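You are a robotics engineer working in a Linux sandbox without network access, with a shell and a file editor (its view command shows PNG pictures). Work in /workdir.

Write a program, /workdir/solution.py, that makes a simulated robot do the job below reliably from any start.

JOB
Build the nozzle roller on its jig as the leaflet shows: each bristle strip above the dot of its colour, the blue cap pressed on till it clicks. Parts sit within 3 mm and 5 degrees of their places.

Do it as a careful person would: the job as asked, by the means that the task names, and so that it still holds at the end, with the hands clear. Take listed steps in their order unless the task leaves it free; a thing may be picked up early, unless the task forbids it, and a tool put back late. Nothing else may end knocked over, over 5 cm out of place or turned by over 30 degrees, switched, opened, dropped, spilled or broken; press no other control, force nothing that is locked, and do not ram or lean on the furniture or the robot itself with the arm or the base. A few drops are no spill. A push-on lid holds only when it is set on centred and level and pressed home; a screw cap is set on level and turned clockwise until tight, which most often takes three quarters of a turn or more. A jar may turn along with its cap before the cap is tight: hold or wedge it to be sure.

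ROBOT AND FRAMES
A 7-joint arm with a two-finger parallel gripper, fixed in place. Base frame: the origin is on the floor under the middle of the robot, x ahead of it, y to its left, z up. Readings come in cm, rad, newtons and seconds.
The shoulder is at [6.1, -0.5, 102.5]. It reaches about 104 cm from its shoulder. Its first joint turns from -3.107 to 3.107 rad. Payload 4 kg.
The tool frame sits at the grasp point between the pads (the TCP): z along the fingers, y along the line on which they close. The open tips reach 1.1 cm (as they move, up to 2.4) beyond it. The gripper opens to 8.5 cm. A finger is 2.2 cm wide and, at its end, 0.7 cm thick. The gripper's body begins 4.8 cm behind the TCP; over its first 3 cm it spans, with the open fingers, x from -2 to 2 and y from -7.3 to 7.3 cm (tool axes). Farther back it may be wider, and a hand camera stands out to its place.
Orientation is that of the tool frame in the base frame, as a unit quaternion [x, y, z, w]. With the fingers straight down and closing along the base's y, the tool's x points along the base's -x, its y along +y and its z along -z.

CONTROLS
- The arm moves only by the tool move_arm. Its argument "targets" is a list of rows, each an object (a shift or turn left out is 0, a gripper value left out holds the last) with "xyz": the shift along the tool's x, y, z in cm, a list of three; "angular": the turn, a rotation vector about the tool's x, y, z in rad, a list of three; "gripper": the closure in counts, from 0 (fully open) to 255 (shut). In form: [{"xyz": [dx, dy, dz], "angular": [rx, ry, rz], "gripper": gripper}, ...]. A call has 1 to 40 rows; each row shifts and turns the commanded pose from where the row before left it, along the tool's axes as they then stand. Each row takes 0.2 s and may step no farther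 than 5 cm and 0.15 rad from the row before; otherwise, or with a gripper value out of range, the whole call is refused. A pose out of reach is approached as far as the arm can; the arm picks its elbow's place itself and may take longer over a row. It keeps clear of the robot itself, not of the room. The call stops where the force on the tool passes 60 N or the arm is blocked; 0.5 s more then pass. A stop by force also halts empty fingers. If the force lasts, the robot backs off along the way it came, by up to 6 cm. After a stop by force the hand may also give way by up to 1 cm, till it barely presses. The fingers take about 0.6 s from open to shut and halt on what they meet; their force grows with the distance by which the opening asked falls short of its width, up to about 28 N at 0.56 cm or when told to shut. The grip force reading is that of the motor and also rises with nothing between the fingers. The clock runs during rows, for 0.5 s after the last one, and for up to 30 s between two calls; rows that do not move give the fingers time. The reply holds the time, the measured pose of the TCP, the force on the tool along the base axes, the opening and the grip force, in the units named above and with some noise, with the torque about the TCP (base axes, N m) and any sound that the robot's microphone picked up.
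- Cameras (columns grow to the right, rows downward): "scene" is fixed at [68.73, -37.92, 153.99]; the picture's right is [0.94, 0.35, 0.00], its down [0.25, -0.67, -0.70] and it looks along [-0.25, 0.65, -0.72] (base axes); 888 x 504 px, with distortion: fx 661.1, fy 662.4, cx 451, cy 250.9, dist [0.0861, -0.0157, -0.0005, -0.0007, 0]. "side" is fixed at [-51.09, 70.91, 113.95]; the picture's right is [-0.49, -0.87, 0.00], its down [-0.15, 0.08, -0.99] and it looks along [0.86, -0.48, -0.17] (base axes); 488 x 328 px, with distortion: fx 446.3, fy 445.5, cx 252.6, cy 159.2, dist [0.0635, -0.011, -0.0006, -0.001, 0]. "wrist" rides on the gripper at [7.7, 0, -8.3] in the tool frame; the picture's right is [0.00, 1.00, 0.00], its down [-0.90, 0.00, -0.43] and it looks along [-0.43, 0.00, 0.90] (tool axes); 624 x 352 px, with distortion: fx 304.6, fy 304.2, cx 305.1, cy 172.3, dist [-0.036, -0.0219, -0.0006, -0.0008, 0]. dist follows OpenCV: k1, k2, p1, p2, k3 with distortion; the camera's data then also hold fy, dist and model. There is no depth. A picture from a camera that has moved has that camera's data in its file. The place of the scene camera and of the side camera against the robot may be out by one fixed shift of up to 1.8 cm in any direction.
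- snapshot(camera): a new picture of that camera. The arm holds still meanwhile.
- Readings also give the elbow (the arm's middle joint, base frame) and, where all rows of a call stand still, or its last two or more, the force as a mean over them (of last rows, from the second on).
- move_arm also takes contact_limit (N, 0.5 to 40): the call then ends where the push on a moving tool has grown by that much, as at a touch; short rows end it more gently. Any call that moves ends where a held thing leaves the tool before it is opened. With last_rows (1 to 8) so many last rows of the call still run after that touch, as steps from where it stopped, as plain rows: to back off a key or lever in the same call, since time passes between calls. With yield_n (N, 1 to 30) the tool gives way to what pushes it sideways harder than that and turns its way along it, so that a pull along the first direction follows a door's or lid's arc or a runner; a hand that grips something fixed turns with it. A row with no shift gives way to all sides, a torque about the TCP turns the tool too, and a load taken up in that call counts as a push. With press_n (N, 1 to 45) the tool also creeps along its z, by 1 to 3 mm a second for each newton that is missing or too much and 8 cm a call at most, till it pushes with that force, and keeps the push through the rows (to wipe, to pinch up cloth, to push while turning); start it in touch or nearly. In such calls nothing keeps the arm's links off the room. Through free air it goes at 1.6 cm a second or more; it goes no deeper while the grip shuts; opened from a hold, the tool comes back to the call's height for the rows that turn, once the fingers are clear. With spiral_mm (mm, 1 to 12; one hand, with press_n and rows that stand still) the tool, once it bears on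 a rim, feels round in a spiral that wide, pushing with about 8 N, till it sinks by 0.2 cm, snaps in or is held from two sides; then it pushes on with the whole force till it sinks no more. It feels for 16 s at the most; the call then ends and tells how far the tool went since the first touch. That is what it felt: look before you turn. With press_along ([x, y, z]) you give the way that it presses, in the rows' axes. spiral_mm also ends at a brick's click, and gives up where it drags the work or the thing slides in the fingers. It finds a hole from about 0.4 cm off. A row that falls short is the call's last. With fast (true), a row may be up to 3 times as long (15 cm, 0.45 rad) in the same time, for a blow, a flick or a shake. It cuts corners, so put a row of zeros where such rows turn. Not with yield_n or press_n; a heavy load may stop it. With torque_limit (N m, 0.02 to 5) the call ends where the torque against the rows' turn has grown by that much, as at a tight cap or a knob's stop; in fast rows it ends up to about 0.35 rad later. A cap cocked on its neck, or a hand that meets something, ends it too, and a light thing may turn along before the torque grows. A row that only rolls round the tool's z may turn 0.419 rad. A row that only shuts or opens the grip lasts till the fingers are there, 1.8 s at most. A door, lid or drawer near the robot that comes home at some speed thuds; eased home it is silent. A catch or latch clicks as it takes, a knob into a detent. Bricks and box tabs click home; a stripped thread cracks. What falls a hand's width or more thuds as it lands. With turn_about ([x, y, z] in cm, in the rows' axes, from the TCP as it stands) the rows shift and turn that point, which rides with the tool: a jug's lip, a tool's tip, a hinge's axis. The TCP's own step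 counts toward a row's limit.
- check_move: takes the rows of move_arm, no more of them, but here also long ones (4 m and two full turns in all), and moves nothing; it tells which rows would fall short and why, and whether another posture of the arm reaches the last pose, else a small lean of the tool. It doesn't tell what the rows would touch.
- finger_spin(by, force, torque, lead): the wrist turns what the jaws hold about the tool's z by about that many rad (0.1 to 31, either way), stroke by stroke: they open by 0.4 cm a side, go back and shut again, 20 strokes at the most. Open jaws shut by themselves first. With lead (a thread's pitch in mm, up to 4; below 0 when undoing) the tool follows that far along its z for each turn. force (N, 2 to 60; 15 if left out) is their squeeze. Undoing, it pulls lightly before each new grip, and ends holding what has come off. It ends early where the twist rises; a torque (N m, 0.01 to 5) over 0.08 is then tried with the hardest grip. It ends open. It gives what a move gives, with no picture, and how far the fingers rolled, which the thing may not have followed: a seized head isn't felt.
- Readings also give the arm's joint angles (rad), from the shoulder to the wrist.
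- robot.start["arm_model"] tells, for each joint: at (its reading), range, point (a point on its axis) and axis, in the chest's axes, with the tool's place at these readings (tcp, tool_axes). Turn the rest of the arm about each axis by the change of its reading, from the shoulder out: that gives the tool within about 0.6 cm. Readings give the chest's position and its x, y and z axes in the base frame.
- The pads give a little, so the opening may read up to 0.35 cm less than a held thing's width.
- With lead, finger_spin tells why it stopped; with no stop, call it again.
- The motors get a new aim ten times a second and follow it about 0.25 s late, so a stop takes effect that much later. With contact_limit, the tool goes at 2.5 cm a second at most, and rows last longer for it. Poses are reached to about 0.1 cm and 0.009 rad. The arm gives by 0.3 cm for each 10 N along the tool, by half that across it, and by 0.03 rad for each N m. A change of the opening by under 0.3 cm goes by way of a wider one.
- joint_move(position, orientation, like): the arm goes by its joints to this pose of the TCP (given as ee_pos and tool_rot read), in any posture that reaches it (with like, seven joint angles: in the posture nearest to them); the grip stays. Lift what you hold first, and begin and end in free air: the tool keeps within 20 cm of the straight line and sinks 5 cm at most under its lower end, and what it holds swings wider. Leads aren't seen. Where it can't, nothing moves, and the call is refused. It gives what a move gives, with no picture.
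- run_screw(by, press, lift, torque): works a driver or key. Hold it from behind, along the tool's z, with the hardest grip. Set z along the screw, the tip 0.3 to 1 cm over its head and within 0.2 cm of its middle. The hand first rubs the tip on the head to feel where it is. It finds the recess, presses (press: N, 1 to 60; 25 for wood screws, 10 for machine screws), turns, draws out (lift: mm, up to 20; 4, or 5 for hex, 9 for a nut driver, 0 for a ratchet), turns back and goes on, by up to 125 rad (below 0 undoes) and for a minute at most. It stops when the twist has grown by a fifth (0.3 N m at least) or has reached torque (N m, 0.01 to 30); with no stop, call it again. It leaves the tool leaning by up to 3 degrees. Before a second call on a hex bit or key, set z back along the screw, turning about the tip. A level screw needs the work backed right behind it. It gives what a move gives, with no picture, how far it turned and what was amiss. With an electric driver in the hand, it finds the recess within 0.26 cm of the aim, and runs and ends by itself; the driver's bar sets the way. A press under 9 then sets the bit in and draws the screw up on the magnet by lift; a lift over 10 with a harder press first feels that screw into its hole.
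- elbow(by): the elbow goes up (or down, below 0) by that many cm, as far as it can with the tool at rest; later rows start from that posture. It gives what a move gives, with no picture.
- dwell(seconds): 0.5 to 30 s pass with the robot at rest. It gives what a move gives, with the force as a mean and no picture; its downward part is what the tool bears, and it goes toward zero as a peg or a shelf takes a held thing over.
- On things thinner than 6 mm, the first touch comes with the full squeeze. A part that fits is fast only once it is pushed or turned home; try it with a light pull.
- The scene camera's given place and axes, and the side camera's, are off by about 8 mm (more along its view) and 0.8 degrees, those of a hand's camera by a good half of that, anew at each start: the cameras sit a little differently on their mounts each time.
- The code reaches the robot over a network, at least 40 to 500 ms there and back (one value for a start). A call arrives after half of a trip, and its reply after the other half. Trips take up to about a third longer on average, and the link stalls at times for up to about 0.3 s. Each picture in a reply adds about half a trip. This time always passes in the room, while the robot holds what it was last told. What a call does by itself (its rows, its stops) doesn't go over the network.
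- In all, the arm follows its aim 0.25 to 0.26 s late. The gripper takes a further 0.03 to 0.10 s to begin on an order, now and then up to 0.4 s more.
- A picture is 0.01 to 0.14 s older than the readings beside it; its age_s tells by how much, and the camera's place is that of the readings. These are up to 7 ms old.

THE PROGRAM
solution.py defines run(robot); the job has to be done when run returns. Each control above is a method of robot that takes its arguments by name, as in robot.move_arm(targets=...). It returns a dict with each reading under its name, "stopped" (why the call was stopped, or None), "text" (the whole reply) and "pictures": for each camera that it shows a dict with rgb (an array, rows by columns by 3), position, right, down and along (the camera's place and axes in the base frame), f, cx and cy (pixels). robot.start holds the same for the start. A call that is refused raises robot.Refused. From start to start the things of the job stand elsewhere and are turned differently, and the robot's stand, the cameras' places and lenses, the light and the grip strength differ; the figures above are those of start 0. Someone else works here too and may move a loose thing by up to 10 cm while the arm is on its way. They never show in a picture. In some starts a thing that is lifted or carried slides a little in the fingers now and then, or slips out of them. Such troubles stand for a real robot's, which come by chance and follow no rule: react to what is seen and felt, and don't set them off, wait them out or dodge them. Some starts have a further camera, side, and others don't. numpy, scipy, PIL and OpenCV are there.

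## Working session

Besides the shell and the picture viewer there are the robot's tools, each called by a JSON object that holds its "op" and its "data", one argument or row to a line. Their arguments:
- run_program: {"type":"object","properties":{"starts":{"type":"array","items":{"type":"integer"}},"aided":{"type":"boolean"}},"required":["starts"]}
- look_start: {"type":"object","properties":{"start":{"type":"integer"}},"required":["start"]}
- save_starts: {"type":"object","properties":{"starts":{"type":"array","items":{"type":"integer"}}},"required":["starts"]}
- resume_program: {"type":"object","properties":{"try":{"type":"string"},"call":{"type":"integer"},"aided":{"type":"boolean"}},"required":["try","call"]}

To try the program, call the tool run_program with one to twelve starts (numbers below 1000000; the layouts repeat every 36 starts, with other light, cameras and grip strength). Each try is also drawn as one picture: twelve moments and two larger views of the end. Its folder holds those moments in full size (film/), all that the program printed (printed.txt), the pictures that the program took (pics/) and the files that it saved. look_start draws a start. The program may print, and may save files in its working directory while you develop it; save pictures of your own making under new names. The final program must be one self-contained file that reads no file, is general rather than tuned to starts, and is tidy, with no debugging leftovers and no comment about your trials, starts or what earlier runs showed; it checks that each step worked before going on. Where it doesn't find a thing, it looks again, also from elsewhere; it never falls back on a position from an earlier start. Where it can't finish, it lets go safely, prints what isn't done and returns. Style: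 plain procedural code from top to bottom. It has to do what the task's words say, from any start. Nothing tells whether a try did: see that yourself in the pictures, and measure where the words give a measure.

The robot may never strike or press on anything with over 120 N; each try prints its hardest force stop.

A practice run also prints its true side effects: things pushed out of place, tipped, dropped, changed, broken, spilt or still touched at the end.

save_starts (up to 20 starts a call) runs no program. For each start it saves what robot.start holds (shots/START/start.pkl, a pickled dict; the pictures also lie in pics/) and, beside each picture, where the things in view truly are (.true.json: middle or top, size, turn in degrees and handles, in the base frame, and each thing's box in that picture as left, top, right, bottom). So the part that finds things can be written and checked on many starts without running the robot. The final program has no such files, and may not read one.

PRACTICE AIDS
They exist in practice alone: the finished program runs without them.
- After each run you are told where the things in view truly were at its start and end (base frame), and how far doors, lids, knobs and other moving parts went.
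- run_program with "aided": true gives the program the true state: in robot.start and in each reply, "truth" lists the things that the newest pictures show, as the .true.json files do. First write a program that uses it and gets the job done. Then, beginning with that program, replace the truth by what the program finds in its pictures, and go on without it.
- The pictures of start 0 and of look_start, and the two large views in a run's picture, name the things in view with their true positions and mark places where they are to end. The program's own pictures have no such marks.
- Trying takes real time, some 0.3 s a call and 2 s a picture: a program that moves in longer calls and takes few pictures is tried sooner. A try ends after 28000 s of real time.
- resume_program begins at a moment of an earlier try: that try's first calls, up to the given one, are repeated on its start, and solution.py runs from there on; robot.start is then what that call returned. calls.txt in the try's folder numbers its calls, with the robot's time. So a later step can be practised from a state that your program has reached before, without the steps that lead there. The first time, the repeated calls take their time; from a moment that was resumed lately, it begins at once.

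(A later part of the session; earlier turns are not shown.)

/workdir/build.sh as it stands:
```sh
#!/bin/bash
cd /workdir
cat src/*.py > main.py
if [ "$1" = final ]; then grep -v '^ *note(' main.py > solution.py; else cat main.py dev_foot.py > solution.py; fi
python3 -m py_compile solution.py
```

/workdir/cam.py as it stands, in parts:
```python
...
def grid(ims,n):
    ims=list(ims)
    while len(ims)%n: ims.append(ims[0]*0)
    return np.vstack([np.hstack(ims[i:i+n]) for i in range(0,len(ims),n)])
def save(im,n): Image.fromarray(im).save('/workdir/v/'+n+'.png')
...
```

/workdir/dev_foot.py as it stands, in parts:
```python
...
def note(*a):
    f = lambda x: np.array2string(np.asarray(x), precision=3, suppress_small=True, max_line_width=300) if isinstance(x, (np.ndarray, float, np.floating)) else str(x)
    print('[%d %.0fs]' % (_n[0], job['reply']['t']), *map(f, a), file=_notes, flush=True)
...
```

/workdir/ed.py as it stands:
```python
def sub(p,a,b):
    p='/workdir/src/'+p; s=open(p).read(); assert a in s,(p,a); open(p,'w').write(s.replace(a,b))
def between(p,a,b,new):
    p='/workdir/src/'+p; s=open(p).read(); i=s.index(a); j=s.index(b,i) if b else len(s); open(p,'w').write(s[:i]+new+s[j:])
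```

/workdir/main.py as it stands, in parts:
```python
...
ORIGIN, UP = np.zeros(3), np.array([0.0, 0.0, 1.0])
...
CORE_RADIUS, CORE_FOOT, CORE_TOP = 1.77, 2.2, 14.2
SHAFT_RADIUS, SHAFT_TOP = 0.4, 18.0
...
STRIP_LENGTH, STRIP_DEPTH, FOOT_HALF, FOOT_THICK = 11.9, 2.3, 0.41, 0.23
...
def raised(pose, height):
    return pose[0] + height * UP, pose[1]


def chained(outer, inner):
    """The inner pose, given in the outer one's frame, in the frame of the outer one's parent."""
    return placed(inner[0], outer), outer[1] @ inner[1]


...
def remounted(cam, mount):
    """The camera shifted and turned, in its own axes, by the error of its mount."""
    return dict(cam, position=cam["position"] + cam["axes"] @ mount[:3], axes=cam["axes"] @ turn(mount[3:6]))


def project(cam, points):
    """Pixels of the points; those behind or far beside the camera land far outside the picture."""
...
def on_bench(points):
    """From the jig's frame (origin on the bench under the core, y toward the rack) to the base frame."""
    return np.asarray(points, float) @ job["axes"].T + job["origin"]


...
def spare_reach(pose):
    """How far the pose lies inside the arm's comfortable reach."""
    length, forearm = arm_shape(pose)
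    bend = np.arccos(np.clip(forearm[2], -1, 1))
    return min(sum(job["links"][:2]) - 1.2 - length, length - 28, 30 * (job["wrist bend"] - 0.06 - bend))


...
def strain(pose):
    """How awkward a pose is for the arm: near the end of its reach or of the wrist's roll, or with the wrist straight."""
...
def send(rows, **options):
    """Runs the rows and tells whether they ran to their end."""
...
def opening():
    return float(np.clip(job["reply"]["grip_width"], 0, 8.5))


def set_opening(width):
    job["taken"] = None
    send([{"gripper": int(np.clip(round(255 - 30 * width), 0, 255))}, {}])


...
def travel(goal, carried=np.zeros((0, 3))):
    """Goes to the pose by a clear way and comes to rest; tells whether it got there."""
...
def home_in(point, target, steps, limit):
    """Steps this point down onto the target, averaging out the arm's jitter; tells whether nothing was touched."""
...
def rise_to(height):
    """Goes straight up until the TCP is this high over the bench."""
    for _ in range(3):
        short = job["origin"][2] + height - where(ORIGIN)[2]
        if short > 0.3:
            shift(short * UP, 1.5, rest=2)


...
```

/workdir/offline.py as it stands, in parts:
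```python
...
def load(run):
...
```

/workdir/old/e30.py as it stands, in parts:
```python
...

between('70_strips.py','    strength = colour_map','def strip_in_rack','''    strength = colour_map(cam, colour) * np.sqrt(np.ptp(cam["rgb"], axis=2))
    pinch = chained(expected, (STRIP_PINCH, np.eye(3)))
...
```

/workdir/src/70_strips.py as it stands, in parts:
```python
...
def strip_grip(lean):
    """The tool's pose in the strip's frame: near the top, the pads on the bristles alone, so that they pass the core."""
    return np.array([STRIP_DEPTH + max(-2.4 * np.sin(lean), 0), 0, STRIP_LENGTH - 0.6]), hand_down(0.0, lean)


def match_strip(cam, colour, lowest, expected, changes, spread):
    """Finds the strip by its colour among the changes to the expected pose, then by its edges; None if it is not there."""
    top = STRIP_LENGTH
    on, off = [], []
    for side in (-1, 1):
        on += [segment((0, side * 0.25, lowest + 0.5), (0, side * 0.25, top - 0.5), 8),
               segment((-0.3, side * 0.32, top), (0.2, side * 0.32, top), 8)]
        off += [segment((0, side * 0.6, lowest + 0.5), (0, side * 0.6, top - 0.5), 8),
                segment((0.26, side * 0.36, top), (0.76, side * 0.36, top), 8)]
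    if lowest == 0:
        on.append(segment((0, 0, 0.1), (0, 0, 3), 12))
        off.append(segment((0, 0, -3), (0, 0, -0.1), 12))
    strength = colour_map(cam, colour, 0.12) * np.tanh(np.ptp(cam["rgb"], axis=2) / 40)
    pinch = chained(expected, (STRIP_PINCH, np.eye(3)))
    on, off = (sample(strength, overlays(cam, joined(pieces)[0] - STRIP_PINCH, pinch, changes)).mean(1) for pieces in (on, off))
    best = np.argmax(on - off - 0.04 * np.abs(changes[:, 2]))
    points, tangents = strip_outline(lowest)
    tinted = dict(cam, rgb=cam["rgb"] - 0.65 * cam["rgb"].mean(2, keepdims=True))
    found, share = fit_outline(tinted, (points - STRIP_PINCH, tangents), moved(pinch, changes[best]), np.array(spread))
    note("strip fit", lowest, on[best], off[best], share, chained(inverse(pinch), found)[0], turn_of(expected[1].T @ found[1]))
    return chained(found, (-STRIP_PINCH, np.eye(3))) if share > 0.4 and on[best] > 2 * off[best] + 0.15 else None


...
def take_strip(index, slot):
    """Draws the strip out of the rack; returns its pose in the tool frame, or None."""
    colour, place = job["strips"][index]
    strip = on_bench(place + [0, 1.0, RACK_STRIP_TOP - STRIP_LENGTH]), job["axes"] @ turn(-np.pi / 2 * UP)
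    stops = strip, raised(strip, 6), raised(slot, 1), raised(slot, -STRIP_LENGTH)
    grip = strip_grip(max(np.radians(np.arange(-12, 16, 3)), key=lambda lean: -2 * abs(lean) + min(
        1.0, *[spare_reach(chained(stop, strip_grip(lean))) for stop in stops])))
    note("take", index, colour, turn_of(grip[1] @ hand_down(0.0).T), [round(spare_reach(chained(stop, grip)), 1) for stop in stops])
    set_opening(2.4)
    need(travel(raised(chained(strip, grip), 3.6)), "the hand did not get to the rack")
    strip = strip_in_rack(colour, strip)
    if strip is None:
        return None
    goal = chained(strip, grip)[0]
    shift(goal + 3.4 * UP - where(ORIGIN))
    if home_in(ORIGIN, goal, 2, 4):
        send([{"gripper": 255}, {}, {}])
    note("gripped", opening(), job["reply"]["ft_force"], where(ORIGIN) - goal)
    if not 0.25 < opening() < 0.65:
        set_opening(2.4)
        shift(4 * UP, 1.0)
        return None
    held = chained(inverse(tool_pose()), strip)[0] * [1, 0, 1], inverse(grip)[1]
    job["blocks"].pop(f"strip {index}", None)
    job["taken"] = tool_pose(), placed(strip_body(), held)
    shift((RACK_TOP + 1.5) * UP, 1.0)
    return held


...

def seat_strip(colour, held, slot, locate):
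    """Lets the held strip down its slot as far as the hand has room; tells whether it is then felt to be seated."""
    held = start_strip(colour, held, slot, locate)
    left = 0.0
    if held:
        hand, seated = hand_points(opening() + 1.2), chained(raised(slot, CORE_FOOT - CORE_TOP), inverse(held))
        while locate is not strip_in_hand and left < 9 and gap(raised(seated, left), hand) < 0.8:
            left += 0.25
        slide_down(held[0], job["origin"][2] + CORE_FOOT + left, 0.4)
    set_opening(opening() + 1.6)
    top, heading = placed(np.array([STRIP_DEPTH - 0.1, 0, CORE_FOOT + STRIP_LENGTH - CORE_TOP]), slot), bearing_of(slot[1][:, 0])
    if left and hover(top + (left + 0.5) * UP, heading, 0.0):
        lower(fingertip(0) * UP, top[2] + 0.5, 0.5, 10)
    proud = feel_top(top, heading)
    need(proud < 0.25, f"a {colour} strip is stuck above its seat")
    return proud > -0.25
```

```bash
cd /workdir && cat src/85_fallen* src/90_run* dev_foot.py dev_d.py dev_x.py
```

```text
# ---------------------------------------------------------------- finding a strip that has fallen

def rolled(strip, angle):
    """The strip turned about its length."""
    return chained(strip, (STRIP_MIDDLE - turn(angle * UP) @ STRIP_MIDDLE, turn(angle * UP)))


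def strip_mass(cams, colour):
    """A strip's pose along the longest body of this colour that the pictures agree on, or None."""
    steps = np.arange(-32, 36, 0.4)
    cells = lattice(steps, steps, np.arange(0.4, 12, 0.5))
    tall = [name for name in job["blocks"] if name.startswith(("core", "shaft", "strip", "leaflet"))]
    total, views = colour_votes(cams, colour, on_bench(cells), tall)
    solid = (total > np.maximum(0.7 * views, 1.4)) & over_bench(cams, cells + [2, 2, 0])
    labels, count = ndimage.label(ndimage.binary_dilation(solid.reshape(len(steps), len(steps), -1)))
    bodies = [on_bench(cells[solid & (labels.ravel() == label + 1)]) for label in range(count)]
    body = max(bodies, key=lambda body: len(body) * min(np.linalg.norm(np.ptp(body, axis=0)), 10) ** 2, default=[])
    if len(body) < 20:
        return None
    along = np.linalg.svd(body - body.mean(0), full_matrices=False)[2][0]
    level = unit(np.cross(UP, along) + 1e-6)
    axes = np.column_stack([level, np.cross(along, level), along])
    note("mass", len(body), in_jig(body.mean(0)), along @ job["axes"], np.ptp(body @ axes, axis=0))
    return body.mean(0) - axes @ STRIP_MIDDLE, axes


def strip_cover(cam, pose, pixels, blur):
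    """How much of each pixel the strip covers at this pose; the thin tips of its bristles hardly show."""
    outside = []
    for depth, half, inset in ((FOOT_THICK, FOOT_HALF, 0), (WEB_DEPTH, WEB_HALF, 0), (STRIP_DEPTH - 0.1, 0.17, BRISTLE_INSET)):
        corners = project(cam, placed(lattice((0, depth), (-half, half), (inset, STRIP_LENGTH - inset)), pose))
        hull = corners[cv2.convexHull(corners.astype(np.float32), returnPoints=False)[:, 0]]
        normals = unit(np.roll(hull, -1, 0) - hull)[:, ::-1] * [1, -1]
        outside.append(np.max(pixels @ normals.T - np.sum(hull * normals, 1), 1))
    return 0.5 - 0.5 * np.tanh(np.min(outside, 0) / blur)


def fit_silhouette(cams, colour, start, pivot, spread):
    """Pulls the strip onto the pixels of its colour, moving it in the pivot's frame; returns its pose and the match."""
    maps = [cv2.morphologyEx(colour_map(cam, colour, 0.12), cv2.MORPH_CLOSE, np.ones((3, 3))) for cam in cams]
    change, spread = np.zeros(6), np.array(spread)

    def pose(change):
        return chained(moved(pivot, change), chained(inverse(pivot), start))

    for margin, blur, stride in ((2.5, 5.0, 13), (1.0, 2.0, 5), (0.5, 0.8, 2)):
        around = STRIP_MIDDLE + lattice(*[(-1, 1)] * 3) * (STRIP_MIDDLE + [0, FOOT_HALF, 0] + margin)
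        views = []
        for cam, weights in zip(cams, maps):
            pixels = np.argwhere(outline_mask(cam, placed(around, pose(change))) * cam["free"])[::stride, ::-1]
            if len(pixels):
                views.append((cam, pixels, sample(cv2.GaussianBlur(weights, (0, 0), 0.85 * blur - 0.4), pixels)))
        if not views:
            return start, 0.0
        seen = np.concatenate([view[2] for view in views])

        def cover(change):
            return np.concatenate([strip_cover(cam, pose(change), pixels, blur) for cam, pixels, _ in views])

        change = least_squares(lambda change: np.append(cover(change) - seen, change / spread), change,
                               x_scale=spread, ftol=1e-4, max_nfev=20).x
    return pose(change), np.minimum(cover(change), seen).sum() / (np.maximum(cover(change), seen).sum() + 20)


def ribbing(cams, strip):
    """How much more ribbed the strip looks where its bristles should be than where its foot should be."""
    lines = lattice((0.3, 0.5, 1.6, 1.9), [0], np.arange(0.5, STRIP_LENGTH - 0.5, 0.15))
    total = 0
    for cam in cams:
        pixels = project(cam, placed(lines, strip)).reshape(2, 2, -1, 2)
        steps = np.abs(np.diff(sample(np.log(cam["rgb"].max(2) + 10), pixels)))
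        clear = sample(cam["free"], pixels).min((0, 1))[1:] > 0.9
        total += np.mean(np.minimum(steps, 0.15) * clear, (1, 2)) @ [-1, 1]
    return total / len(cams)


def unblocked(cam, strip):
    """The picture without the pixels of other strips and of what stands between the camera and this one."""
    spine = placed(STRIP_MIDDLE + np.linspace(-0.5, 0.5, 12)[:, None] * STRIP_LENGTH * UP, strip)
    rays = np.linspace(spine, cam["position"], 40)[1:].reshape(-1, 3)
    names = [name for name in job["blocks"] if name.startswith("strip")]
    for name, margin in (("core", 0.8), ("shaft", 0.8), ("leaflet", 0.8), ("rack", 0.0)):
        if gap((ORIGIN, np.eye(3)), rays, set(job["blocks"]) - {name}, bench=False) < margin:
            names.append(name)
    return dict(cam, free=cv2.erode(unhidden(cam, names), np.ones((5, 5))) > 0)


def find_fallen(colour, cams):
    """The pose of the loose strip of this colour, from these overviews and close views all round it; or None."""
    for camera_at in ((5, -8), (4, 16), (-20, 0), (-16, -24), (-16, 24), (8, -22)):
        strip = strip_mass(cams, colour) if len(cams) > 3 else None
        if strip:
            break
        cams = cams + [overview(camera_at)]
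    if strip is None:
        return None
    middle, close = placed(STRIP_MIDDLE, strip), []
    side = np.sign(job["reply"]["joint angles"][6])
    for roll, pitch in ((2.3, 52), (0.8, 52), (0.0, 85), (-0.8, 52), (-2.3, 52)):
        go_look(middle, 24, azimuth(middle) + np.pi + side * roll, np.radians(pitch))
        close.append(picture())
    strip = strip_mass(cams + close, colour) or strip
    for rolls in ((0,), (0, 1, 2, 3)):
        views = [view for view in (unblocked(cam, strip) for cam in close) if view["free"].mean() > 0.3]
        pivot = placed(STRIP_MIDDLE, strip), strip[1]
        fits = [fit_silhouette(views, colour, rolled(strip, roll * np.pi / 2), pivot, [2, 2, 2, 0.5, 0.5, 0.5]) for roll in rolls]
        strip, match = max(fits, key=lambda fit: fit[1] + 2 * ribbing(views, fit[0]))
    note("fallen", match, ribbing(views, strip), in_jig(placed(STRIP_MIDDLE, strip)), strip[1][:, 2] @ job["axes"], strip[1][2, 0])
    return raised(strip, -0.1) if match > 0.45 else None


def strip_aslant(colour, held):
    """The pose in the tool frame of a strip that was picked up again, as the camera sees it, or None."""
    cam = picture()
    pinch = chained(cam["pose"], (1.5 * UP, np.eye(3)))
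    strip, match = fit_silhouette([cam], colour, chained(cam["pose"], held), pinch, [0.003, 0.01, 0.003, 0.002, 0.2, 0.0005])
    note("aslant", match, chained(inverse(cam["pose"]), strip)[0] - held[0], turn_of(cam["pose"][1].T @ strip[1] @ held[1].T))
    return chained(inverse(cam["pose"]), strip) if match > 0.3 else None


# ---------------------------------------------------------------- picking up a strip that has fallen

def fallen_grips(strip):
    """(strip, grip, width, slant, distance from the top) of the grips from above, with either end as the strip's top.

    The slant lies between the fingers and the strip's length; under a right angle, the camera is over the strip.
    """
    ends = strip, chained(strip, (STRIP_LENGTH * UP, turn([np.pi, 0, 0])))
    sides = ((0, 2 * WEB_HALF, 0.55), (np.pi / 2, STRIP_DEPTH, 0.22), (np.pi, 2 * FOOT_HALF, 0.0), (-np.pi / 2, STRIP_DEPTH, 0.22))
    slants = np.radians([0, 15, 30, 40, 50, 60, 75, 89, 105])
    for end, (side, width, beyond), slant, inset in itertools.product(ends, sides, slants, np.arange(1.4, 11, 1.5)):
        axes = hand_down(side + np.pi, slant)
        if (end[1] @ axes)[2, 2] < -0.55 and inset * np.cos(slant) < 4:
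            corner = STRIP_MIDDLE - beyond * toward(side) + (STRIP_LENGTH / 2 - inset) * UP
            tool = corner + 1.1 * np.sign(np.cos(slant)) * axes[:, 0] - fingertip(width) * axes[:, 2]
            yield end, (tool, axes), width, slant, inset


def crowding(pose, body):
    """The cost of coming down to this pose: the arm's strain, and how near the hand gets to other things."""
    room = min(gap(raised(pose, height), body, bench=False) for height in (0.3, 2, 5))
    if room < 0.15 or in_jig(placed(body, pose))[:, 2].min() < -0.25:
        return np.inf
    return strain(pose) + 3 * max(0.8 - room, 0)


def plan_fallen(strip, slot, detour, chance, rolls=(0, 0.3, -0.3, 0.6, -0.6)):
    """Cost and choice of the best grip: one that takes the strip straight to its slot or, at the detour's cost, any other."""
    askew = wrap(4 * bearing_of(strip[1][2])) / 4 * (abs(strip[1][2, 2]) < 0.8)
    best = np.inf, None
    for roll in askew + np.array(rolls):
        for end, grip, width, slant, inset in fallen_grips(rolled(strip, roll)):
            cost, direct = detour + 0.15 * abs(inset - STRIP_LENGTH / 2) + abs(np.cos(slant)), False
            if slant < 0.9 and inset < 3 and abs(roll) < 0.45:
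                high, low = (chained(raised(slot, height), grip) for height in (1, -3.5))
                if gap(low, hand_points(width + 1.2)) > 0.4 and gap(high, hand_points(width)) > 2:
                    cost, direct = min((cost, False), (strain(high) + strain(low) + 0.5 * (inset - 1.4), True))
            cost += abs(roll - askew) + job["dice"].uniform(0, chance)
            for spare in (1.3, 0.6):
                if cost + strain(chained(end, grip)) < best[0]:
                    total = cost + 1.3 - spare + crowding(chained(end, grip), hand_points(width + spare))
                    best = min(best, (total, (end, grip, width, spare, direct)), key=lambda plan: plan[0])
        if best[0] < 6:
            break
    return best


def lay_flat(held, slot, cams, chance):
    """Lays the held strip on its side on a clear part of the bench, turned so that it can be taken to its slot."""
    places = lattice(np.arange(-17, 5, 2), np.arange(-15, 22, 3), [0.35])
    places = places[over_bench(cams, places - [5, 5, 0])]
    flats = [rolled((on_bench(place) - axes @ STRIP_MIDDLE, axes), side) for place in places for side in (0, np.pi)
             for axes in turn(np.radians(np.arange(0, 360, 30))[:, None] * UP) @ turn([np.pi / 2, 0, 0])]
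    hand, body = hand_points(opening() + 1.4), strip_body()
    options = []
    for flat, roll in itertools.product(flats, (0.0, 0.95, -0.95)):
        goal = chained(raised(rolled(flat, roll), abs(roll) + 0.1), inverse(held))
        if abs(goal[1][2, 1]) < 0.3 + abs(roll) / 2.5 and goal[1][2, 2] < -0.4:
            cost = strain(goal) + abs(roll) + max(4 - gap(flat, body, bench=False), 0) + job["dice"].uniform(0, chance)
            options.append((cost + 0.02 * np.linalg.norm(goal[0] - where(ORIGIN)), flat, goal))
    best = np.inf, job["taken"][0]
    for cost, flat, goal in sorted(options, key=lambda option: option[0])[:150]:
        if cost < best[0] - 0.3:
            cost += crowding(raised(goal, 0.3), hand)
        if cost < best[0] - 0.3:
            best = min(best, (cost + min(plan_fallen(flat, slot, np.inf, 0, [0])[0], 12), goal), key=lambda option: option[0])
    note("lay", best[0], in_jig(best[1][0]), best[1][1][:, 2] @ job["axes"])
    if travel(raised(best[1], 3), placed(body, held)):
        lower(ORIGIN, best[1][0][2] - 0.2, 0.3, 3)
        job["laid"] = True
    withdraw(opening() + 1.6)


def drag_clear(strip, slot, cams, chance):
    """Presses the shut fingertips on a strip that leaves them no room to grip, and drags it to where there is more."""
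    body, hand, tip = strip_body(), hand_points(0), fingertip(0) * UP
    presses = [(placed(STRIP_MIDDLE + along * UP, strip) - axes @ tip, axes) for along in (0, -2, 2, -4, 4)
               for axes in [hand_down(heading, lean) for heading, lean in lattice(np.radians(np.arange(0, 360, 30)), (0, 0.3, -0.3))]]
    presses = [(crowding(pose, hand) + 1 + pose[1][2, 2] + 0.01 * index / 4, pose) for index, pose in enumerate(presses)]
    room = min(gap(raised(strip, 0.3), body, bench=False), 0.2) - 0.25
    best = np.inf, None, None
    for length, heading in lattice((1.2, 2.5, 5, 9), np.radians(np.arange(0, 360, 45))):
        way = np.linspace(ORIGIN, length * toward(heading) @ job["axes"].T, 6)[1:]
        cost = 0.3 * length + job["dice"].uniform(0, chance)
        if (cost + 5 < best[0] and min(gap((strip[0] + step + 0.3 * UP, strip[1]), body, bench=False) for step in way) > room
                and over_bench(cams, in_jig(placed(STRIP_MIDDLE, strip) + way[-1]) - [3, 3, 0])):
            cost += min(plan_fallen((strip[0] + way[-1], strip[1]), slot, 3.5, 0, [0])[0], 20)
            for effort, press in sorted(presses, key=lambda option: option[0]):
                if cost + effort < best[0] and all(crowding((press[0] + step, press[1]), hand) < 4 for step in way):
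                    best = cost + effort, press, way[-1]
    _, press, way = best
    need(press, "a dropped strip lies out of the fingers' reach")
    note("! drag", best[0], in_jig(press[0]), way @ job["axes"], press[1][:, 2] @ job["axes"])
    set_opening(0)
    if travel(raised(press, 4)) and not lower(ORIGIN, press[0][2] - 0.2, 0.2, 3):
        shift(way, 0.3, press_n=4, press_along=(press[1].T @ -UP).tolist())
    withdraw(0)


def take_fallen(colour, slot, chance):
    """Picks the strip up from wherever it fell; returns its pose in the tool frame, or None if it is not ready for the slot."""
    cams = find_discs(list(DISCS), [])
    strip = find_fallen(colour, cams)
    if strip is None:
        return None
    cost, plan = plan_fallen(strip, slot, 10 if job.pop("laid", False) else 3.5, chance)
    if cost > 16:
        note("! no plan", cost)
        drag_clear(strip, slot, cams, chance)
        return None
    strip, grip, width, spare, direct = plan
    goal = chained(strip, grip)
    note("rescue", cost, width, spare, direct, grip[0], goal[1][:, 2] @ job["axes"])
    job["blocks"]["fallen"] = block(in_jig(goal[0]), in_jig(placed(strip_body(), strip))[:, 2].max(), radius=1)
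    set_opening(width + spare)
    arrived = travel(raised(goal, 4))
    del job["blocks"]["fallen"]
    if arrived and not home_in(ORIGIN, goal[0], 3, 3):
        shift(0.15 * UP, rest=1)
    if arrived and where(ORIGIN)[2] < goal[0][2] + 0.45:
        send([{"gripper": 255}, {}, {}])
    note("gripped fallen", opening(), job["reply"]["ft_force"], where(ORIGIN) - goal[0], job["reply"]["joint angles"])
    if opening() < 0.25 or job["reply"]["grasp_force"] < 8:
        withdraw(width + spare)
        return None
    offset = tool_pose()[1].T @ (goal[0] - where(ORIGIN)) * [1, 0, 1]
    held = inverse(grip)[0] + offset, inverse(grip)[1]
    job["taken"] = tool_pose(), placed(strip_body(), held)
    shift(4 * UP, 0.7)
    if direct and abs(opening() - width) < 0.25:
        return held
    if opening() > 0.2:
        lay_flat(held, slot, cams, chance)
    return None


# ---------------------------------------------------------------- the job

def fit_strips():
    for index, (colour, _) in enumerate(job["strips"]):
        direction, name, done = job["dots"][colour] + np.pi * (index % 2), f"strip {index}", False
        slot = job["origin"] + STRIP_RADIUS * toward(direction) + CORE_TOP * UP, turn(direction * UP)
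        for attempt in range(12):
            if name in job["blocks"] and attempt < 3:
                held, locate = take_strip(index, slot), strip_in_hand
            else:
                job["blocks"].pop(name, None)
                held, locate = take_fallen(colour, slot, 0.5 * max(attempt - 1, 0)), strip_aslant
            done = bool(held) and seat_strip(colour, held, slot, locate)
            if done:
                break
            note("! strip not in", attempt)
        need(done, f"a {colour} strip could not be fitted")
        job["blocks"][name] = block(in_jig(placed(STRIP_MIDDLE, slot)), CORE_TOP, radius=STRIP_DEPTH / 2)
        job["to do"].remove(f"{colour} strip")


def fit_discs():
    names = list(DISCS)
    for index, name in enumerate(names):
        misses, done = [], False
        for _ in range(8):
            if name not in job["blocks"]:
                find_discs(names[index:], misses)
            if name in job["blocks"]:
                spot = job["blocks"][name]["middle"]
                held = take_disc(name, spot)
                del job["blocks"][name]
                misses += [] if held else [spot]
                done = bool(held) and seat_disc(name, held)
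            if done:
                break
        need(done, f"the {name} could not be fitted")
        job["to do"].remove(name)


def clear_away():
    rise_to(SHAFT_TOP + 13)


def run(robot):
    job.clear()
    job.update(robot=robot, reply=robot.start, heard="", taken=None, dice=np.random.default_rng(0), mount=np.zeros(6))
    job["to do"] = ["yellow strip"] * 2 + ["green strip"] * 2 + list(DISCS)
    try:
        measure_arm(robot.start)
        survey(calibrate(find_jig()))
        fit_strips()
        fit_discs()
    except (RuntimeError, robot.Refused) as trouble:
        note("! stopped", trouble)
        print(f"Stopped: {trouble}.")
    for step in (put_back, clear_away):
        try:
            step()
        except (RuntimeError, robot.Refused) as trouble:
            print(f"While letting go: {trouble}.")
    print("Not done: " + ", ".join(job["to do"]) if job["to do"] else "The roller is built.")


import pickle as _pk, time as _tm, traceback as _tb
_notes = open('notes.txt', 'w')
def note(*a):
    f = lambda x: np.array2string(np.asarray(x), precision=3, suppress_small=True, max_line_width=300) if isinstance(x, (np.ndarray, float, np.floating)) else str(x)
    print('[%d %.0fs]' % (_n[0], job['reply']['t']), *map(f, a), file=_notes, flush=True)
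_n = [0]; _log = []
class _Spy:
    def __init__(s, r): s.r = r; s.start = r.start; s.Refused = r.Refused
    def __getattr__(s, name):
        def call(**k):
            _n[0] += 1
            r = getattr(s.r, name)(**k)
            _log.append((_n[0], name, k, r))
            if r.get('stopped') and 'changed by as much' not in r['stopped'] and 'it sank' not in r['stopped']: note('STOP', r['stopped'].split(';')[0][:120], in_jig(np.array(r['ee_pos'])).round(1))
            if r.get('heard'): note('HEARD', r['heard'])
            return r
        return call
_run = run
def run(robot):
    _log.append((0, 'start', {}, robot.start))
    try:
        _run(_Spy(robot))
    except Exception:
        print(_tb.format_exc()[-150:]); note('CRASH', _tb.format_exc())
    finally:
        _pk.dump((_log, {k: v for k, v in job.items() if k != 'robot'}), open('log.pkl', 'wb'))

import random as _rd
def fit_strips(): pass
def fit_discs():
    find_discs(list(DISCS), [])
    for name in DISCS:
        if name not in job["blocks"]: continue
        held = take_disc(name, job["blocks"][name]["middle"]); del job["blocks"][name]
        if not held: continue
        beside = moved(shaft_pose(held), np.array([DISCS[name]["radius"] + 0.5, 0, 1.2, 0, 0, 0]))
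        rows = rows_along(route(chained(beside, inverse(held)), np.vstack([hand_points(opening()), placed(disc_body(name), held)])))
        k = int(_rd.uniform(0.1, 1.0) * len(rows)); rows = rows[:k + 2] + [{}] * 2
        rows[k] = dict(rows[k], gripper=int(255 - 30 * (opening() + 0.8)))
        send(rows); note('! dropped', name, k, in_jig(where(ORIGIN)).round(1))
    job['robot'].dwell(seconds=3)
    seen = {}
    _pic = raw_picture
    for at in ((-8, -14), (-8, 14), (5, -8), (4, 16), (-20, 0)):
        overview(at)
        for t in _log[-1][3].get('truth', []):
            seen[t['name']] = t
    for k, t in seen.items():
        if any(w in k for w in ('guard', 'toothed', 'sealed', 'bearing cap')):
            note('! truth', k, in_jig(np.array(t['centre'])).round(1), 'tilt', t['tilt'])

import random as _rd
_travel = travel
_drops = {'n': 0, 'plan': None}
def travel(goal, carried=np.zeros((0, 3))):
    if len(carried) and _drops['n'] > 0:
        _drops['n'] = 0
        rows = rows_along(route(goal, np.vstack([hand_points(opening()), carried])))
        k = int(_rd.uniform(0.2, 1.0) * len(rows))
        rows = rows[:k + 2] + [{}] * 2
        rows[k] = dict(rows[k], gripper=225)
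        send(rows); send([{"gripper": 255}, {}, {}]); note('! dropped', k, len(rows))
        return False
    return _travel(goal, carried)
_take_strip = take_strip
def take_strip(index, slot):
    if _drops['plan'] is None: _drops['plan'] = [_rd.choice((0, 1)), _rd.choice((2, 3))]
    held = _take_strip(index, slot)
    if held and index in _drops['plan']:
        _drops['plan'].remove(index); _drops['n'] = 1
    return held
def fit_discs(): pass
```

```bash
cd /workdir && cat offline.py cam.py u42.py ed.py sm.py | head -150; grep -h '! ' runs/025*/notes.txt | grep truth | head -40; ls runs | tail -30; grep -l "disc lost" runs/*/notes.txt
```

```text
import pickle,numpy as np,main as M
def load(run):
    log,job=pickle.load(open(f'/workdir/runs/{run}/log.pkl','rb'))
    M.job.clear(); M.job.update(job); M.note=lambda *a: print(*[np.round(x,3) if isinstance(x,(np.ndarray,float)) else x for x in a])
    cams={}; last=log[0][3]
    class R:
        def snapshot(s,camera): return s.r
    M.job['robot']=R()
    for n,name,k,r in log:
        if name=='snapshot':
            if k['camera']=='wrist':
                M.job['reply']=last; M.job['robot'].r=r; cams[n]=M.raw_picture(); cams[n]['opening']=M.opening()
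        else: last=r
    return log,job,cams
import pickle,numpy as np,cv2,glob
from PIL import Image
def K(c): return np.array([[c['f'],0,c['cx']],[0,c['fy'],c['cy']],[0,0,1]])
def ray(c,u,v):
    x,y=cv2.undistortPoints(np.array([[[u,v]]],float),K(c),np.array(c['dist'],float))[0,0]
    return x*np.array(c['right'])+y*np.array(c['down'])+np.array(c['along'])
def onz(c,u,v,z):
    r=ray(c,u,v); return c['position']+r*(z-c['position'][2])/r[2]
def proj(c,P):
    P=np.atleast_2d(P)-c['position']; q=P@np.array([c['right'],c['down'],c['along']]).T
    return cv2.projectPoints(q,np.zeros(3),np.zeros(3),K(c),np.array(c['dist'],float))[0][:,0]
def crop(c,P,half,scale):
    u,v=np.round(proj(c,P)[0]).astype(int)
    im=cv2.copyMakeBorder(c['rgb'],300,300,300,300,cv2.BORDER_CONSTANT)[v+300-half:v+300+half,u+300-half:u+300+half]
    return cv2.resize(im,None,fx=scale,fy=scale,interpolation=cv2.INTER_CUBIC)
def grid(ims,n):
    ims=list(ims)
    while len(ims)%n: ims.append(ims[0]*0)
    return np.vstack([np.hstack(ims[i:i+n]) for i in range(0,len(ims),n)])
def save(im,n): Image.fromarray(im).save('/workdir/v/'+n+'.png')
from scipy.spatial.transform import Rotation as Rot
from scipy import ndimage as ndi
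def corr(c,x):
    M=np.array([c['right'],c['down'],c['along']]).T
    c=dict(c); c['position']=c['position']+M@x[:3]; M=M@Rot.from_rotvec(x[3:6]).as_matrix(); c['right'],c['down'],c['along']=M.T
    return c
def rect(c,O,a,b,half,res=0.01,ticks=0.5):
    t=np.arange(-half,half+1e-9,res); A,B=np.meshgrid(t,-t)
    P=np.array(O)+A.reshape(-1,1)*np.array(a)+B.reshape(-1,1)*np.array(b)
    q=proj(c,P).reshape(len(t),len(t),2).astype(np.float32)
    im=cv2.remap(c['rgb'],q[...,0],q[...,1],cv2.INTER_CUBIC)
    if ticks:
        for x in np.arange(-np.floor(half/ticks)*ticks,half,ticks):
            for y in np.arange(-np.floor(half/ticks)*ticks,half,ticks):
                cv2.circle(im,(int(round((x+half)/res)),int(round((half-y)/res))),1,(0,255,255),-1)
    return im
from offline import *
import cam as C, cv2, sys
ims=[]
for arg in sys.argv[1:]:
    run,n=arg.split(':'); log,job,cams=load(run)
    ims.append(np.clip(cams[int(n)]['rgb'],0,255).astype(np.uint8))
C.save(C.grid(ims,2),'a')
def sub(p,a,b):
    p='/workdir/src/'+p; s=open(p).read(); assert a in s,(p,a); open(p,'w').write(s.replace(a,b))
def between(p,a,b,new):
    p='/workdir/src/'+p; s=open(p).read(); i=s.index(a); j=s.index(b,i) if b else len(s); open(p,'w').write(s[:i]+new+s[j:])
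import sys,re,numpy as np
d=sys.argv[1]; L=open(d+'/notes.txt').read().replace('np.float64','').replace('np.float32','').splitlines()
num=lambda s:[float(x) for x in re.findall(r'-?\d+\.?\d*(?:e-?\d+)?',s)]
out=[]; felt=[]; z=[]
for l in L:
    m=re.match(r'\[(\d+) (\d+)s\] (.*)',l)
    if not m: continue
    n,t,b=m.groups(); b=re.sub(r' +',' ',b); v=num(b); flag=False
    if b.startswith('jig'): z.append(round(v[10],2))
    elif b.startswith('felt'): felt.append(round(v[2],2))
    elif b.startswith('strip fit'): flag=v[3]<0.55 or max(map(abs,v[4:7]))>0.22 or max(map(abs,v[7:10]))>0.014
    elif b.startswith('disc fit'): flag=min(v[:2])<0.48 or max(map(abs,v[2:5]))>0.2
    elif b.startswith('depth'): flag=v[0]<0.9
    elif b.startswith('slid'): flag=abs(v[0])>0.3
    elif b.startswith('gripped') and 'fallen' not in b: flag=max(map(abs,v[4:7]))>0.2 or not any(abs(v[0]-w)<0.13 for w in (0.41,4.05,2.85,2.11,3.01))
    elif b.startswith('plan'): flag='None' in b
    elif b.startswith('discs'): flag=v[0]>7
    elif b.startswith('press'): flag=v[0]>20; felt.append(round(v[1],2))
    elif b.startswith('HEARD'): flag='snap' not in b
    elif b.startswith(('fallen','rescue','lay')): flag=True
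    elif b.startswith('gripped fallen'): flag=max(map(abs,v[4:7]))>0.2 or not 0.3<v[0]<2.5
    elif b.startswith('aslant'): flag=v[0]<0.5 or max(map(abs,v[4:7]))>0.03
    elif b.startswith(('STOP','CRASH','spiral','!')): flag=True
    if flag: out.append(f'  {n} {b[:95]}')
print(d.split('/')[-1],t+'s','z',z,'felt',felt); print('\n'.join(out[:30]),end='\n' if out else '')
if 'CRASH' in ''.join(L): print('  ',[l for l in L if l.strip()][-1][:150])
[101 244s] ! truth red thread guard [-18.   16.1   0.4] tilt 0
[101 244s] ! truth white toothed pulley [ 9.8 -9.9  0.6] tilt 0
[101 244s] ! truth sealed bearing [8.8 6.7 0.4] tilt 0
[101 244s] ! truth blue bearing cap [-13.1 -10.7   0.9] tilt 0
[92 174s] ! truth red thread guard [-16.2  -3.9   0.4] tilt 0
[92 174s] ! truth white toothed pulley [3.6 1.5 1.8] tilt 0
[92 174s] ! truth sealed bearing [ 1.8 -4.   1.6] tilt 0
[92 174s] ! truth blue bearing cap [ 7.8 11.   1.5] tilt 90
[101 225s] ! truth red thread guard [-14.8   6.2   0.4] tilt 0
[101 225s] ! truth white toothed pulley [-2.1 -5.   2.6] tilt 90
[101 225s] ! truth sealed bearing [-8.4 -6.5  0.4] tilt 0
[101 225s] ! truth blue bearing cap [-15.6 -10.3   1.5] tilt 90
[99 234s] ! truth red thread guard [5.5 2.3 1.6] tilt 0
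[99 234s] ! truth white toothed pulley [ -6.7 -14.5   0.6] tilt 0
[99 234s] ! truth sealed bearing [-20.3  -5.2   0.4] tilt 0
[99 234s] ! truth blue bearing cap [  2.6 -85.3 -71.1] tilt 180
[94 184s] ! truth red thread guard [  4.5 -11.7   0.4] tilt 0
[94 184s] ! truth white toothed pulley [ 11.3 -16.4   0.6] tilt 180
[94 184s] ! truth sealed bearing [-9.5 -7.2  0.4] tilt 0
[94 184s] ! truth blue bearing cap [ 7.3 -4.8  0.9] tilt 0
[101 196s] ! truth red thread guard [-12.6   0.4   0.4] tilt 0
[101 196s] ! truth white toothed pulley [8.4 4.9 0.6] tilt 0
[101 196s] ! truth sealed bearing [-14.2 -16.9   0.4] tilt 0
[101 196s] ! truth blue bearing cap [-186.7  -64.4  -70.5] tilt 87
020_start6
020_start8
021_start10
021_start13
021_start18
021_start20
021_start22
021_start8
022_start1
022_start12
022_start3
022_start5
023_start12
023_start17
023_start2
023_start24
023_start31
023_start9
024_start12
024_start2
024_start23
024_start24
024_start25
024_start31
025_start0
025_start11
025_start26
025_start27
025_start33
025_start4
```

```bash
cd /workdir && grep -H "STOP\|HEARD" runs/0{1,2}*/notes.txt | grep -v snap | grep -v "^runs/025" | cut -c1-190 | tail -60; for d in runs/0{19,20,21,22,23}*; do echo -n "$d $(grep -c 'disc fit' $d/notes.txt); "; done
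```

```text
runs/012_start0/notes.txt:[152 352s] STOP stopped in row 3: it sank and bears again, or is held from two sides; the commanded pose is now the measured one
runs/015_start1/notes.txt:[179 372s] STOP stopped in row 3: it sank and bears again, or is held from two sides; the commanded pose is now the measured one
runs/015_start11/notes.txt:[176 353s] STOP stopped in row 3: it sank and bears again, or is held from two sides; the commanded pose is now the measured one
runs/015_start15/notes.txt:[157 312s] STOP stopped in row 3: it sank and bears again, or is held from two sides; the commanded pose is now the measured one
runs/015_start7/notes.txt:[34 65s] STOP stopped in row 6: the held thing left the tool; the commanded pose is now the measured one
runs/019_start4/notes.txt:[178 338s] HEARD pop
runs/020_start10/notes.txt:[62 130s] HEARD thud
runs/020_start13/notes.txt:[36 66s] STOP stopped in row 24: the held thing left the tool [-4.7  7.8 29.1]
runs/020_start13/notes.txt:[36 66s] HEARD thud
runs/020_start18/notes.txt:[37 73s] STOP stopped in row 28: the held thing left the tool [-2.2  6.1 29. ]
runs/020_start18/notes.txt:[37 73s] HEARD thud
runs/020_start8/notes.txt:[37 78s] STOP stopped in row 26: the held thing left the tool [-3.2  6.6 28.8]
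runs/020_start8/notes.txt:[37 78s] HEARD thud
runs/021_start10/notes.txt:[39 77s] HEARD thud
runs/021_start10/notes.txt:[70 164s] HEARD thud
runs/021_start13/notes.txt:[36 66s] HEARD thud
runs/021_start13/notes.txt:[66 143s] HEARD thud
runs/021_start18/notes.txt:[37 73s] HEARD thud
runs/021_start18/notes.txt:[66 152s] HEARD thud
runs/021_start20/notes.txt:[36 67s] HEARD thud, thud
runs/021_start20/notes.txt:[72 165s] HEARD thud, thud
runs/021_start22/notes.txt:[66 154s] HEARD thud
runs/021_start8/notes.txt:[37 78s] HEARD thud, thud
runs/021_start8/notes.txt:[65 157s] HEARD thud
runs/022_start1/notes.txt:[59 119s] HEARD thud, thud
runs/022_start1/notes.txt:[172 408s] HEARD thud
runs/022_start12/notes.txt:[36 68s] HEARD thud
runs/022_start3/notes.txt:[61 125s] HEARD thud
runs/022_start5/notes.txt:[37 74s] HEARD thud, thud
runs/022_start5/notes.txt:[207 506s] HEARD thud
runs/023_start12/notes.txt:[59 119s] HEARD thud
runs/023_start12/notes.txt:[96 199s] STOP stopped in row 30: the arm was blocked [-14.7  -9.1   6. ]
runs/023_start12/notes.txt:[98 219s] STOP stopped in row 5: the arm was blocked [-14.8  -9.5   6.2]
runs/023_start17/notes.txt:[36 66s] HEARD thud
runs/023_start17/notes.txt:[176 413s] HEARD thud
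runs/023_start2/notes.txt:[62 129s] HEARD thud
runs/023_start24/notes.txt:[37 68s] HEARD thud
runs/023_start24/notes.txt:[113 230s] STOP stopped in row 3: the held thing left the tool [-0.1 -3.4 24. ]
runs/023_start24/notes.txt:[128 255s] HEARD thud
runs/023_start31/notes.txt:[36 76s] HEARD thud
runs/023_start31/notes.txt:[257 678s] HEARD thud
runs/023_start9/notes.txt:[36 66s] HEARD thud
runs/023_start9/notes.txt:[152 287s] HEARD thud
runs/024_start12/notes.txt:[82 152s] HEARD thud
runs/024_start12/notes.txt:[208 462s] HEARD thud
runs/024_start2/notes.txt:[59 126s] STOP stopped in row 6: the held thing left the tool [ 2.9 12.5 17.1]
runs/024_start2/notes.txt:[152 349s] HEARD thud
runs/024_start23/notes.txt:[59 144s] HEARD thud
runs/024_start23/notes.txt:[156 417s] HEARD thud
runs/024_start23/notes.txt:[228 637s] STOP stopped in row 15: the held thing left the tool [-4.1  0.8 32. ]
runs/024_start23/notes.txt:[228 637s] HEARD thud, thud
runs/024_start24/notes.txt:[37 69s] HEARD thud
runs/024_start24/notes.txt:[179 445s] HEARD thud
runs/024_start25/notes.txt:[39 79s] HEARD thud
runs/024_start25/notes.txt:[221 592s] HEARD thud
runs/024_start31/notes.txt:[60 137s] STOP stopped in row 6: the held thing left the tool [ 2.9 12.4 16.9]
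runs/024_start31/notes.txt:[61 140s] STOP stopped in row 1: the held thing left the tool [ 2.9 12.4 16.9]
runs/024_start31/notes.txt:[181 388s] STOP stopped in row 9: the held thing left the tool [-7.  12.4 30.9]
runs/024_start31/notes.txt:[221 495s] HEARD thud
runs/019_start2 12; runs/019_start4 12; runs/020_start10 0; runs/020_start12 12; runs/020_start13 0; runs/020_start14 12; runs/020_start16 14; runs/020_start18 0; runs/020_start19 12; runs/020_start5 12; runs/020_start6 12; runs/020_start8 0; runs/021_start10 0; runs/021_start13 0; runs/021_start18 0; runs/021_start20 0; runs/021_start22 0; runs/021_start8 0; runs/022_start1 0; runs/022_start12 0; runs/022_start3 0; runs/022_start5 0; runs/023_start12 0; runs/023_start17 0; runs/023_start2 0; runs/023_start24 0; runs/023_start31 0; runs/023_start9 0; 
```

```bash
cd /workdir && cat > u46.py <<'E'
from offline import *
import cam as C, cv2, sys
T={'025_start11':[('pulley',(3.6,1.5,1.8)),('bearing',(1.8,-4,1.6)),('cap',(7.8,11,1.5))],'025_start26':[('pulley',(-2.1,-5,2.6)),('cap',(-15.6,-10.3,1.5)),('bearing',(-8.4,-6.5,.4))],'025_start27':[('guard',(5.5,2.3,1.6))],'025_start33':[('pulley',(11.3,-16.4,.6))]}
ims=[]
for run,ts in T.items():
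    log,job,cams=load(run)
    cs=[M.remounted(cams[k],job['mount']) for k in sorted(cams)[-5:]]
    for n,p in ts:
        for c in cs:
            u,v=np.round(M.project(c,M.on_bench(p))).astype(int)
            im=cv2.copyMakeBorder(np.clip(c['rgb'],0,255).astype(np.uint8),900,900,900,900,cv2.BORDER_CONSTANT)[v+900-30:v+900+30,u+900-30:u+900+30]
            ims.append(cv2.resize(im,(180,180),interpolation=cv2.INTER_CUBIC))
C.save(C.grid(ims,5),'a')
E
rm -f v/a.png; python3 u46.py
```

```text
(no output)
```

View /workdir/v/a.png

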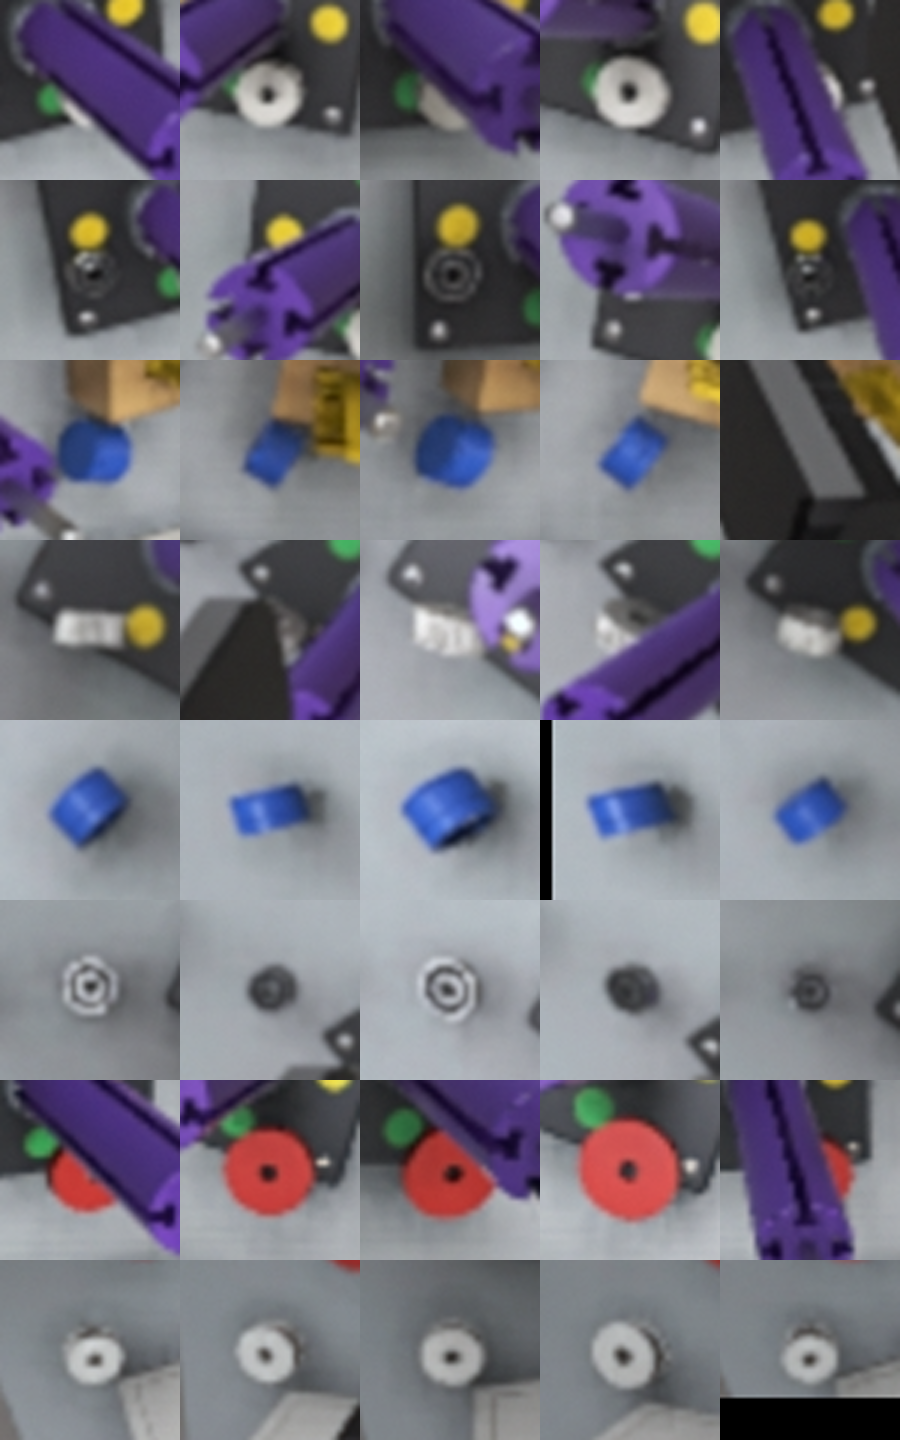

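```bash
cd /workdir && cat > p.py <<'E'
from ed import *
sub('70_strips.py','''def match_strip(cam''','''def easiest_grip(stops):
    """The most upright grip with which the arm reaches the strip at all these poses."""
    return strip_grip(max(np.radians(np.arange(-12, 16, 3)), key=lambda lean: -2 * abs(lean) + min(
        1.0, *[spare_reach(chained(stop, strip_grip(lean))) for stop in stops])))


def match_strip(cam''')
between('70_strips.py','    stops = strip, raised(strip, 6)','    set_opening(2.4)\n    need','''    grip = easiest_grip([strip, raised(strip, 6), raised(slot, 1), raised(slot, -STRIP_LENGTH)])
''')
sub('70_strips.py','''def seat_strip(''','''def square_strip(slot):
    """Pinches the seated strip's bristles, which sets it straight in its slot."""
    seated = raised(slot, CORE_FOOT - CORE_TOP)
    pinch = chained(seated, easiest_grip([seated]))
    rise_to(SHAFT_TOP + 2)
    set_opening(1.6)
    if travel(raised(pinch, 3.6)) and home_in(ORIGIN, pinch[0], 3, 4):
        send([{"gripper": 255}, {}, {}])
        note("! squared", opening(), job["reply"]["ft_force"])
        set_opening(1.6)
    rise_to(SHAFT_TOP + 2)


def seat_strip(''')
sub('70_strips.py','''    return proud > -0.25''','''    if proud > -0.25 and locate is not strip_in_hand:
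        square_strip(slot)
    return proud > -0.25''')
sub('85_fallen.py','''                    cost, direct = min((cost, False), (strain(high) + strain(low) + 0.5 * (inset - 1.4), True))''','''                    unsure = 0.5 * (inset - 1.4) + 2 * (width > 2 and slant < 0.5)
                    cost, direct = min((cost, False), (strain(high) + strain(low) + unsure, True))''')
E
python3 p.py && ./build.sh && echo ok; cat sm.sh
```

```text
ok
#!/bin/bash
# compact anomaly summary of runs
for d in /workdir/runs/$1*; do python3 /workdir/sm.py $d; done
```

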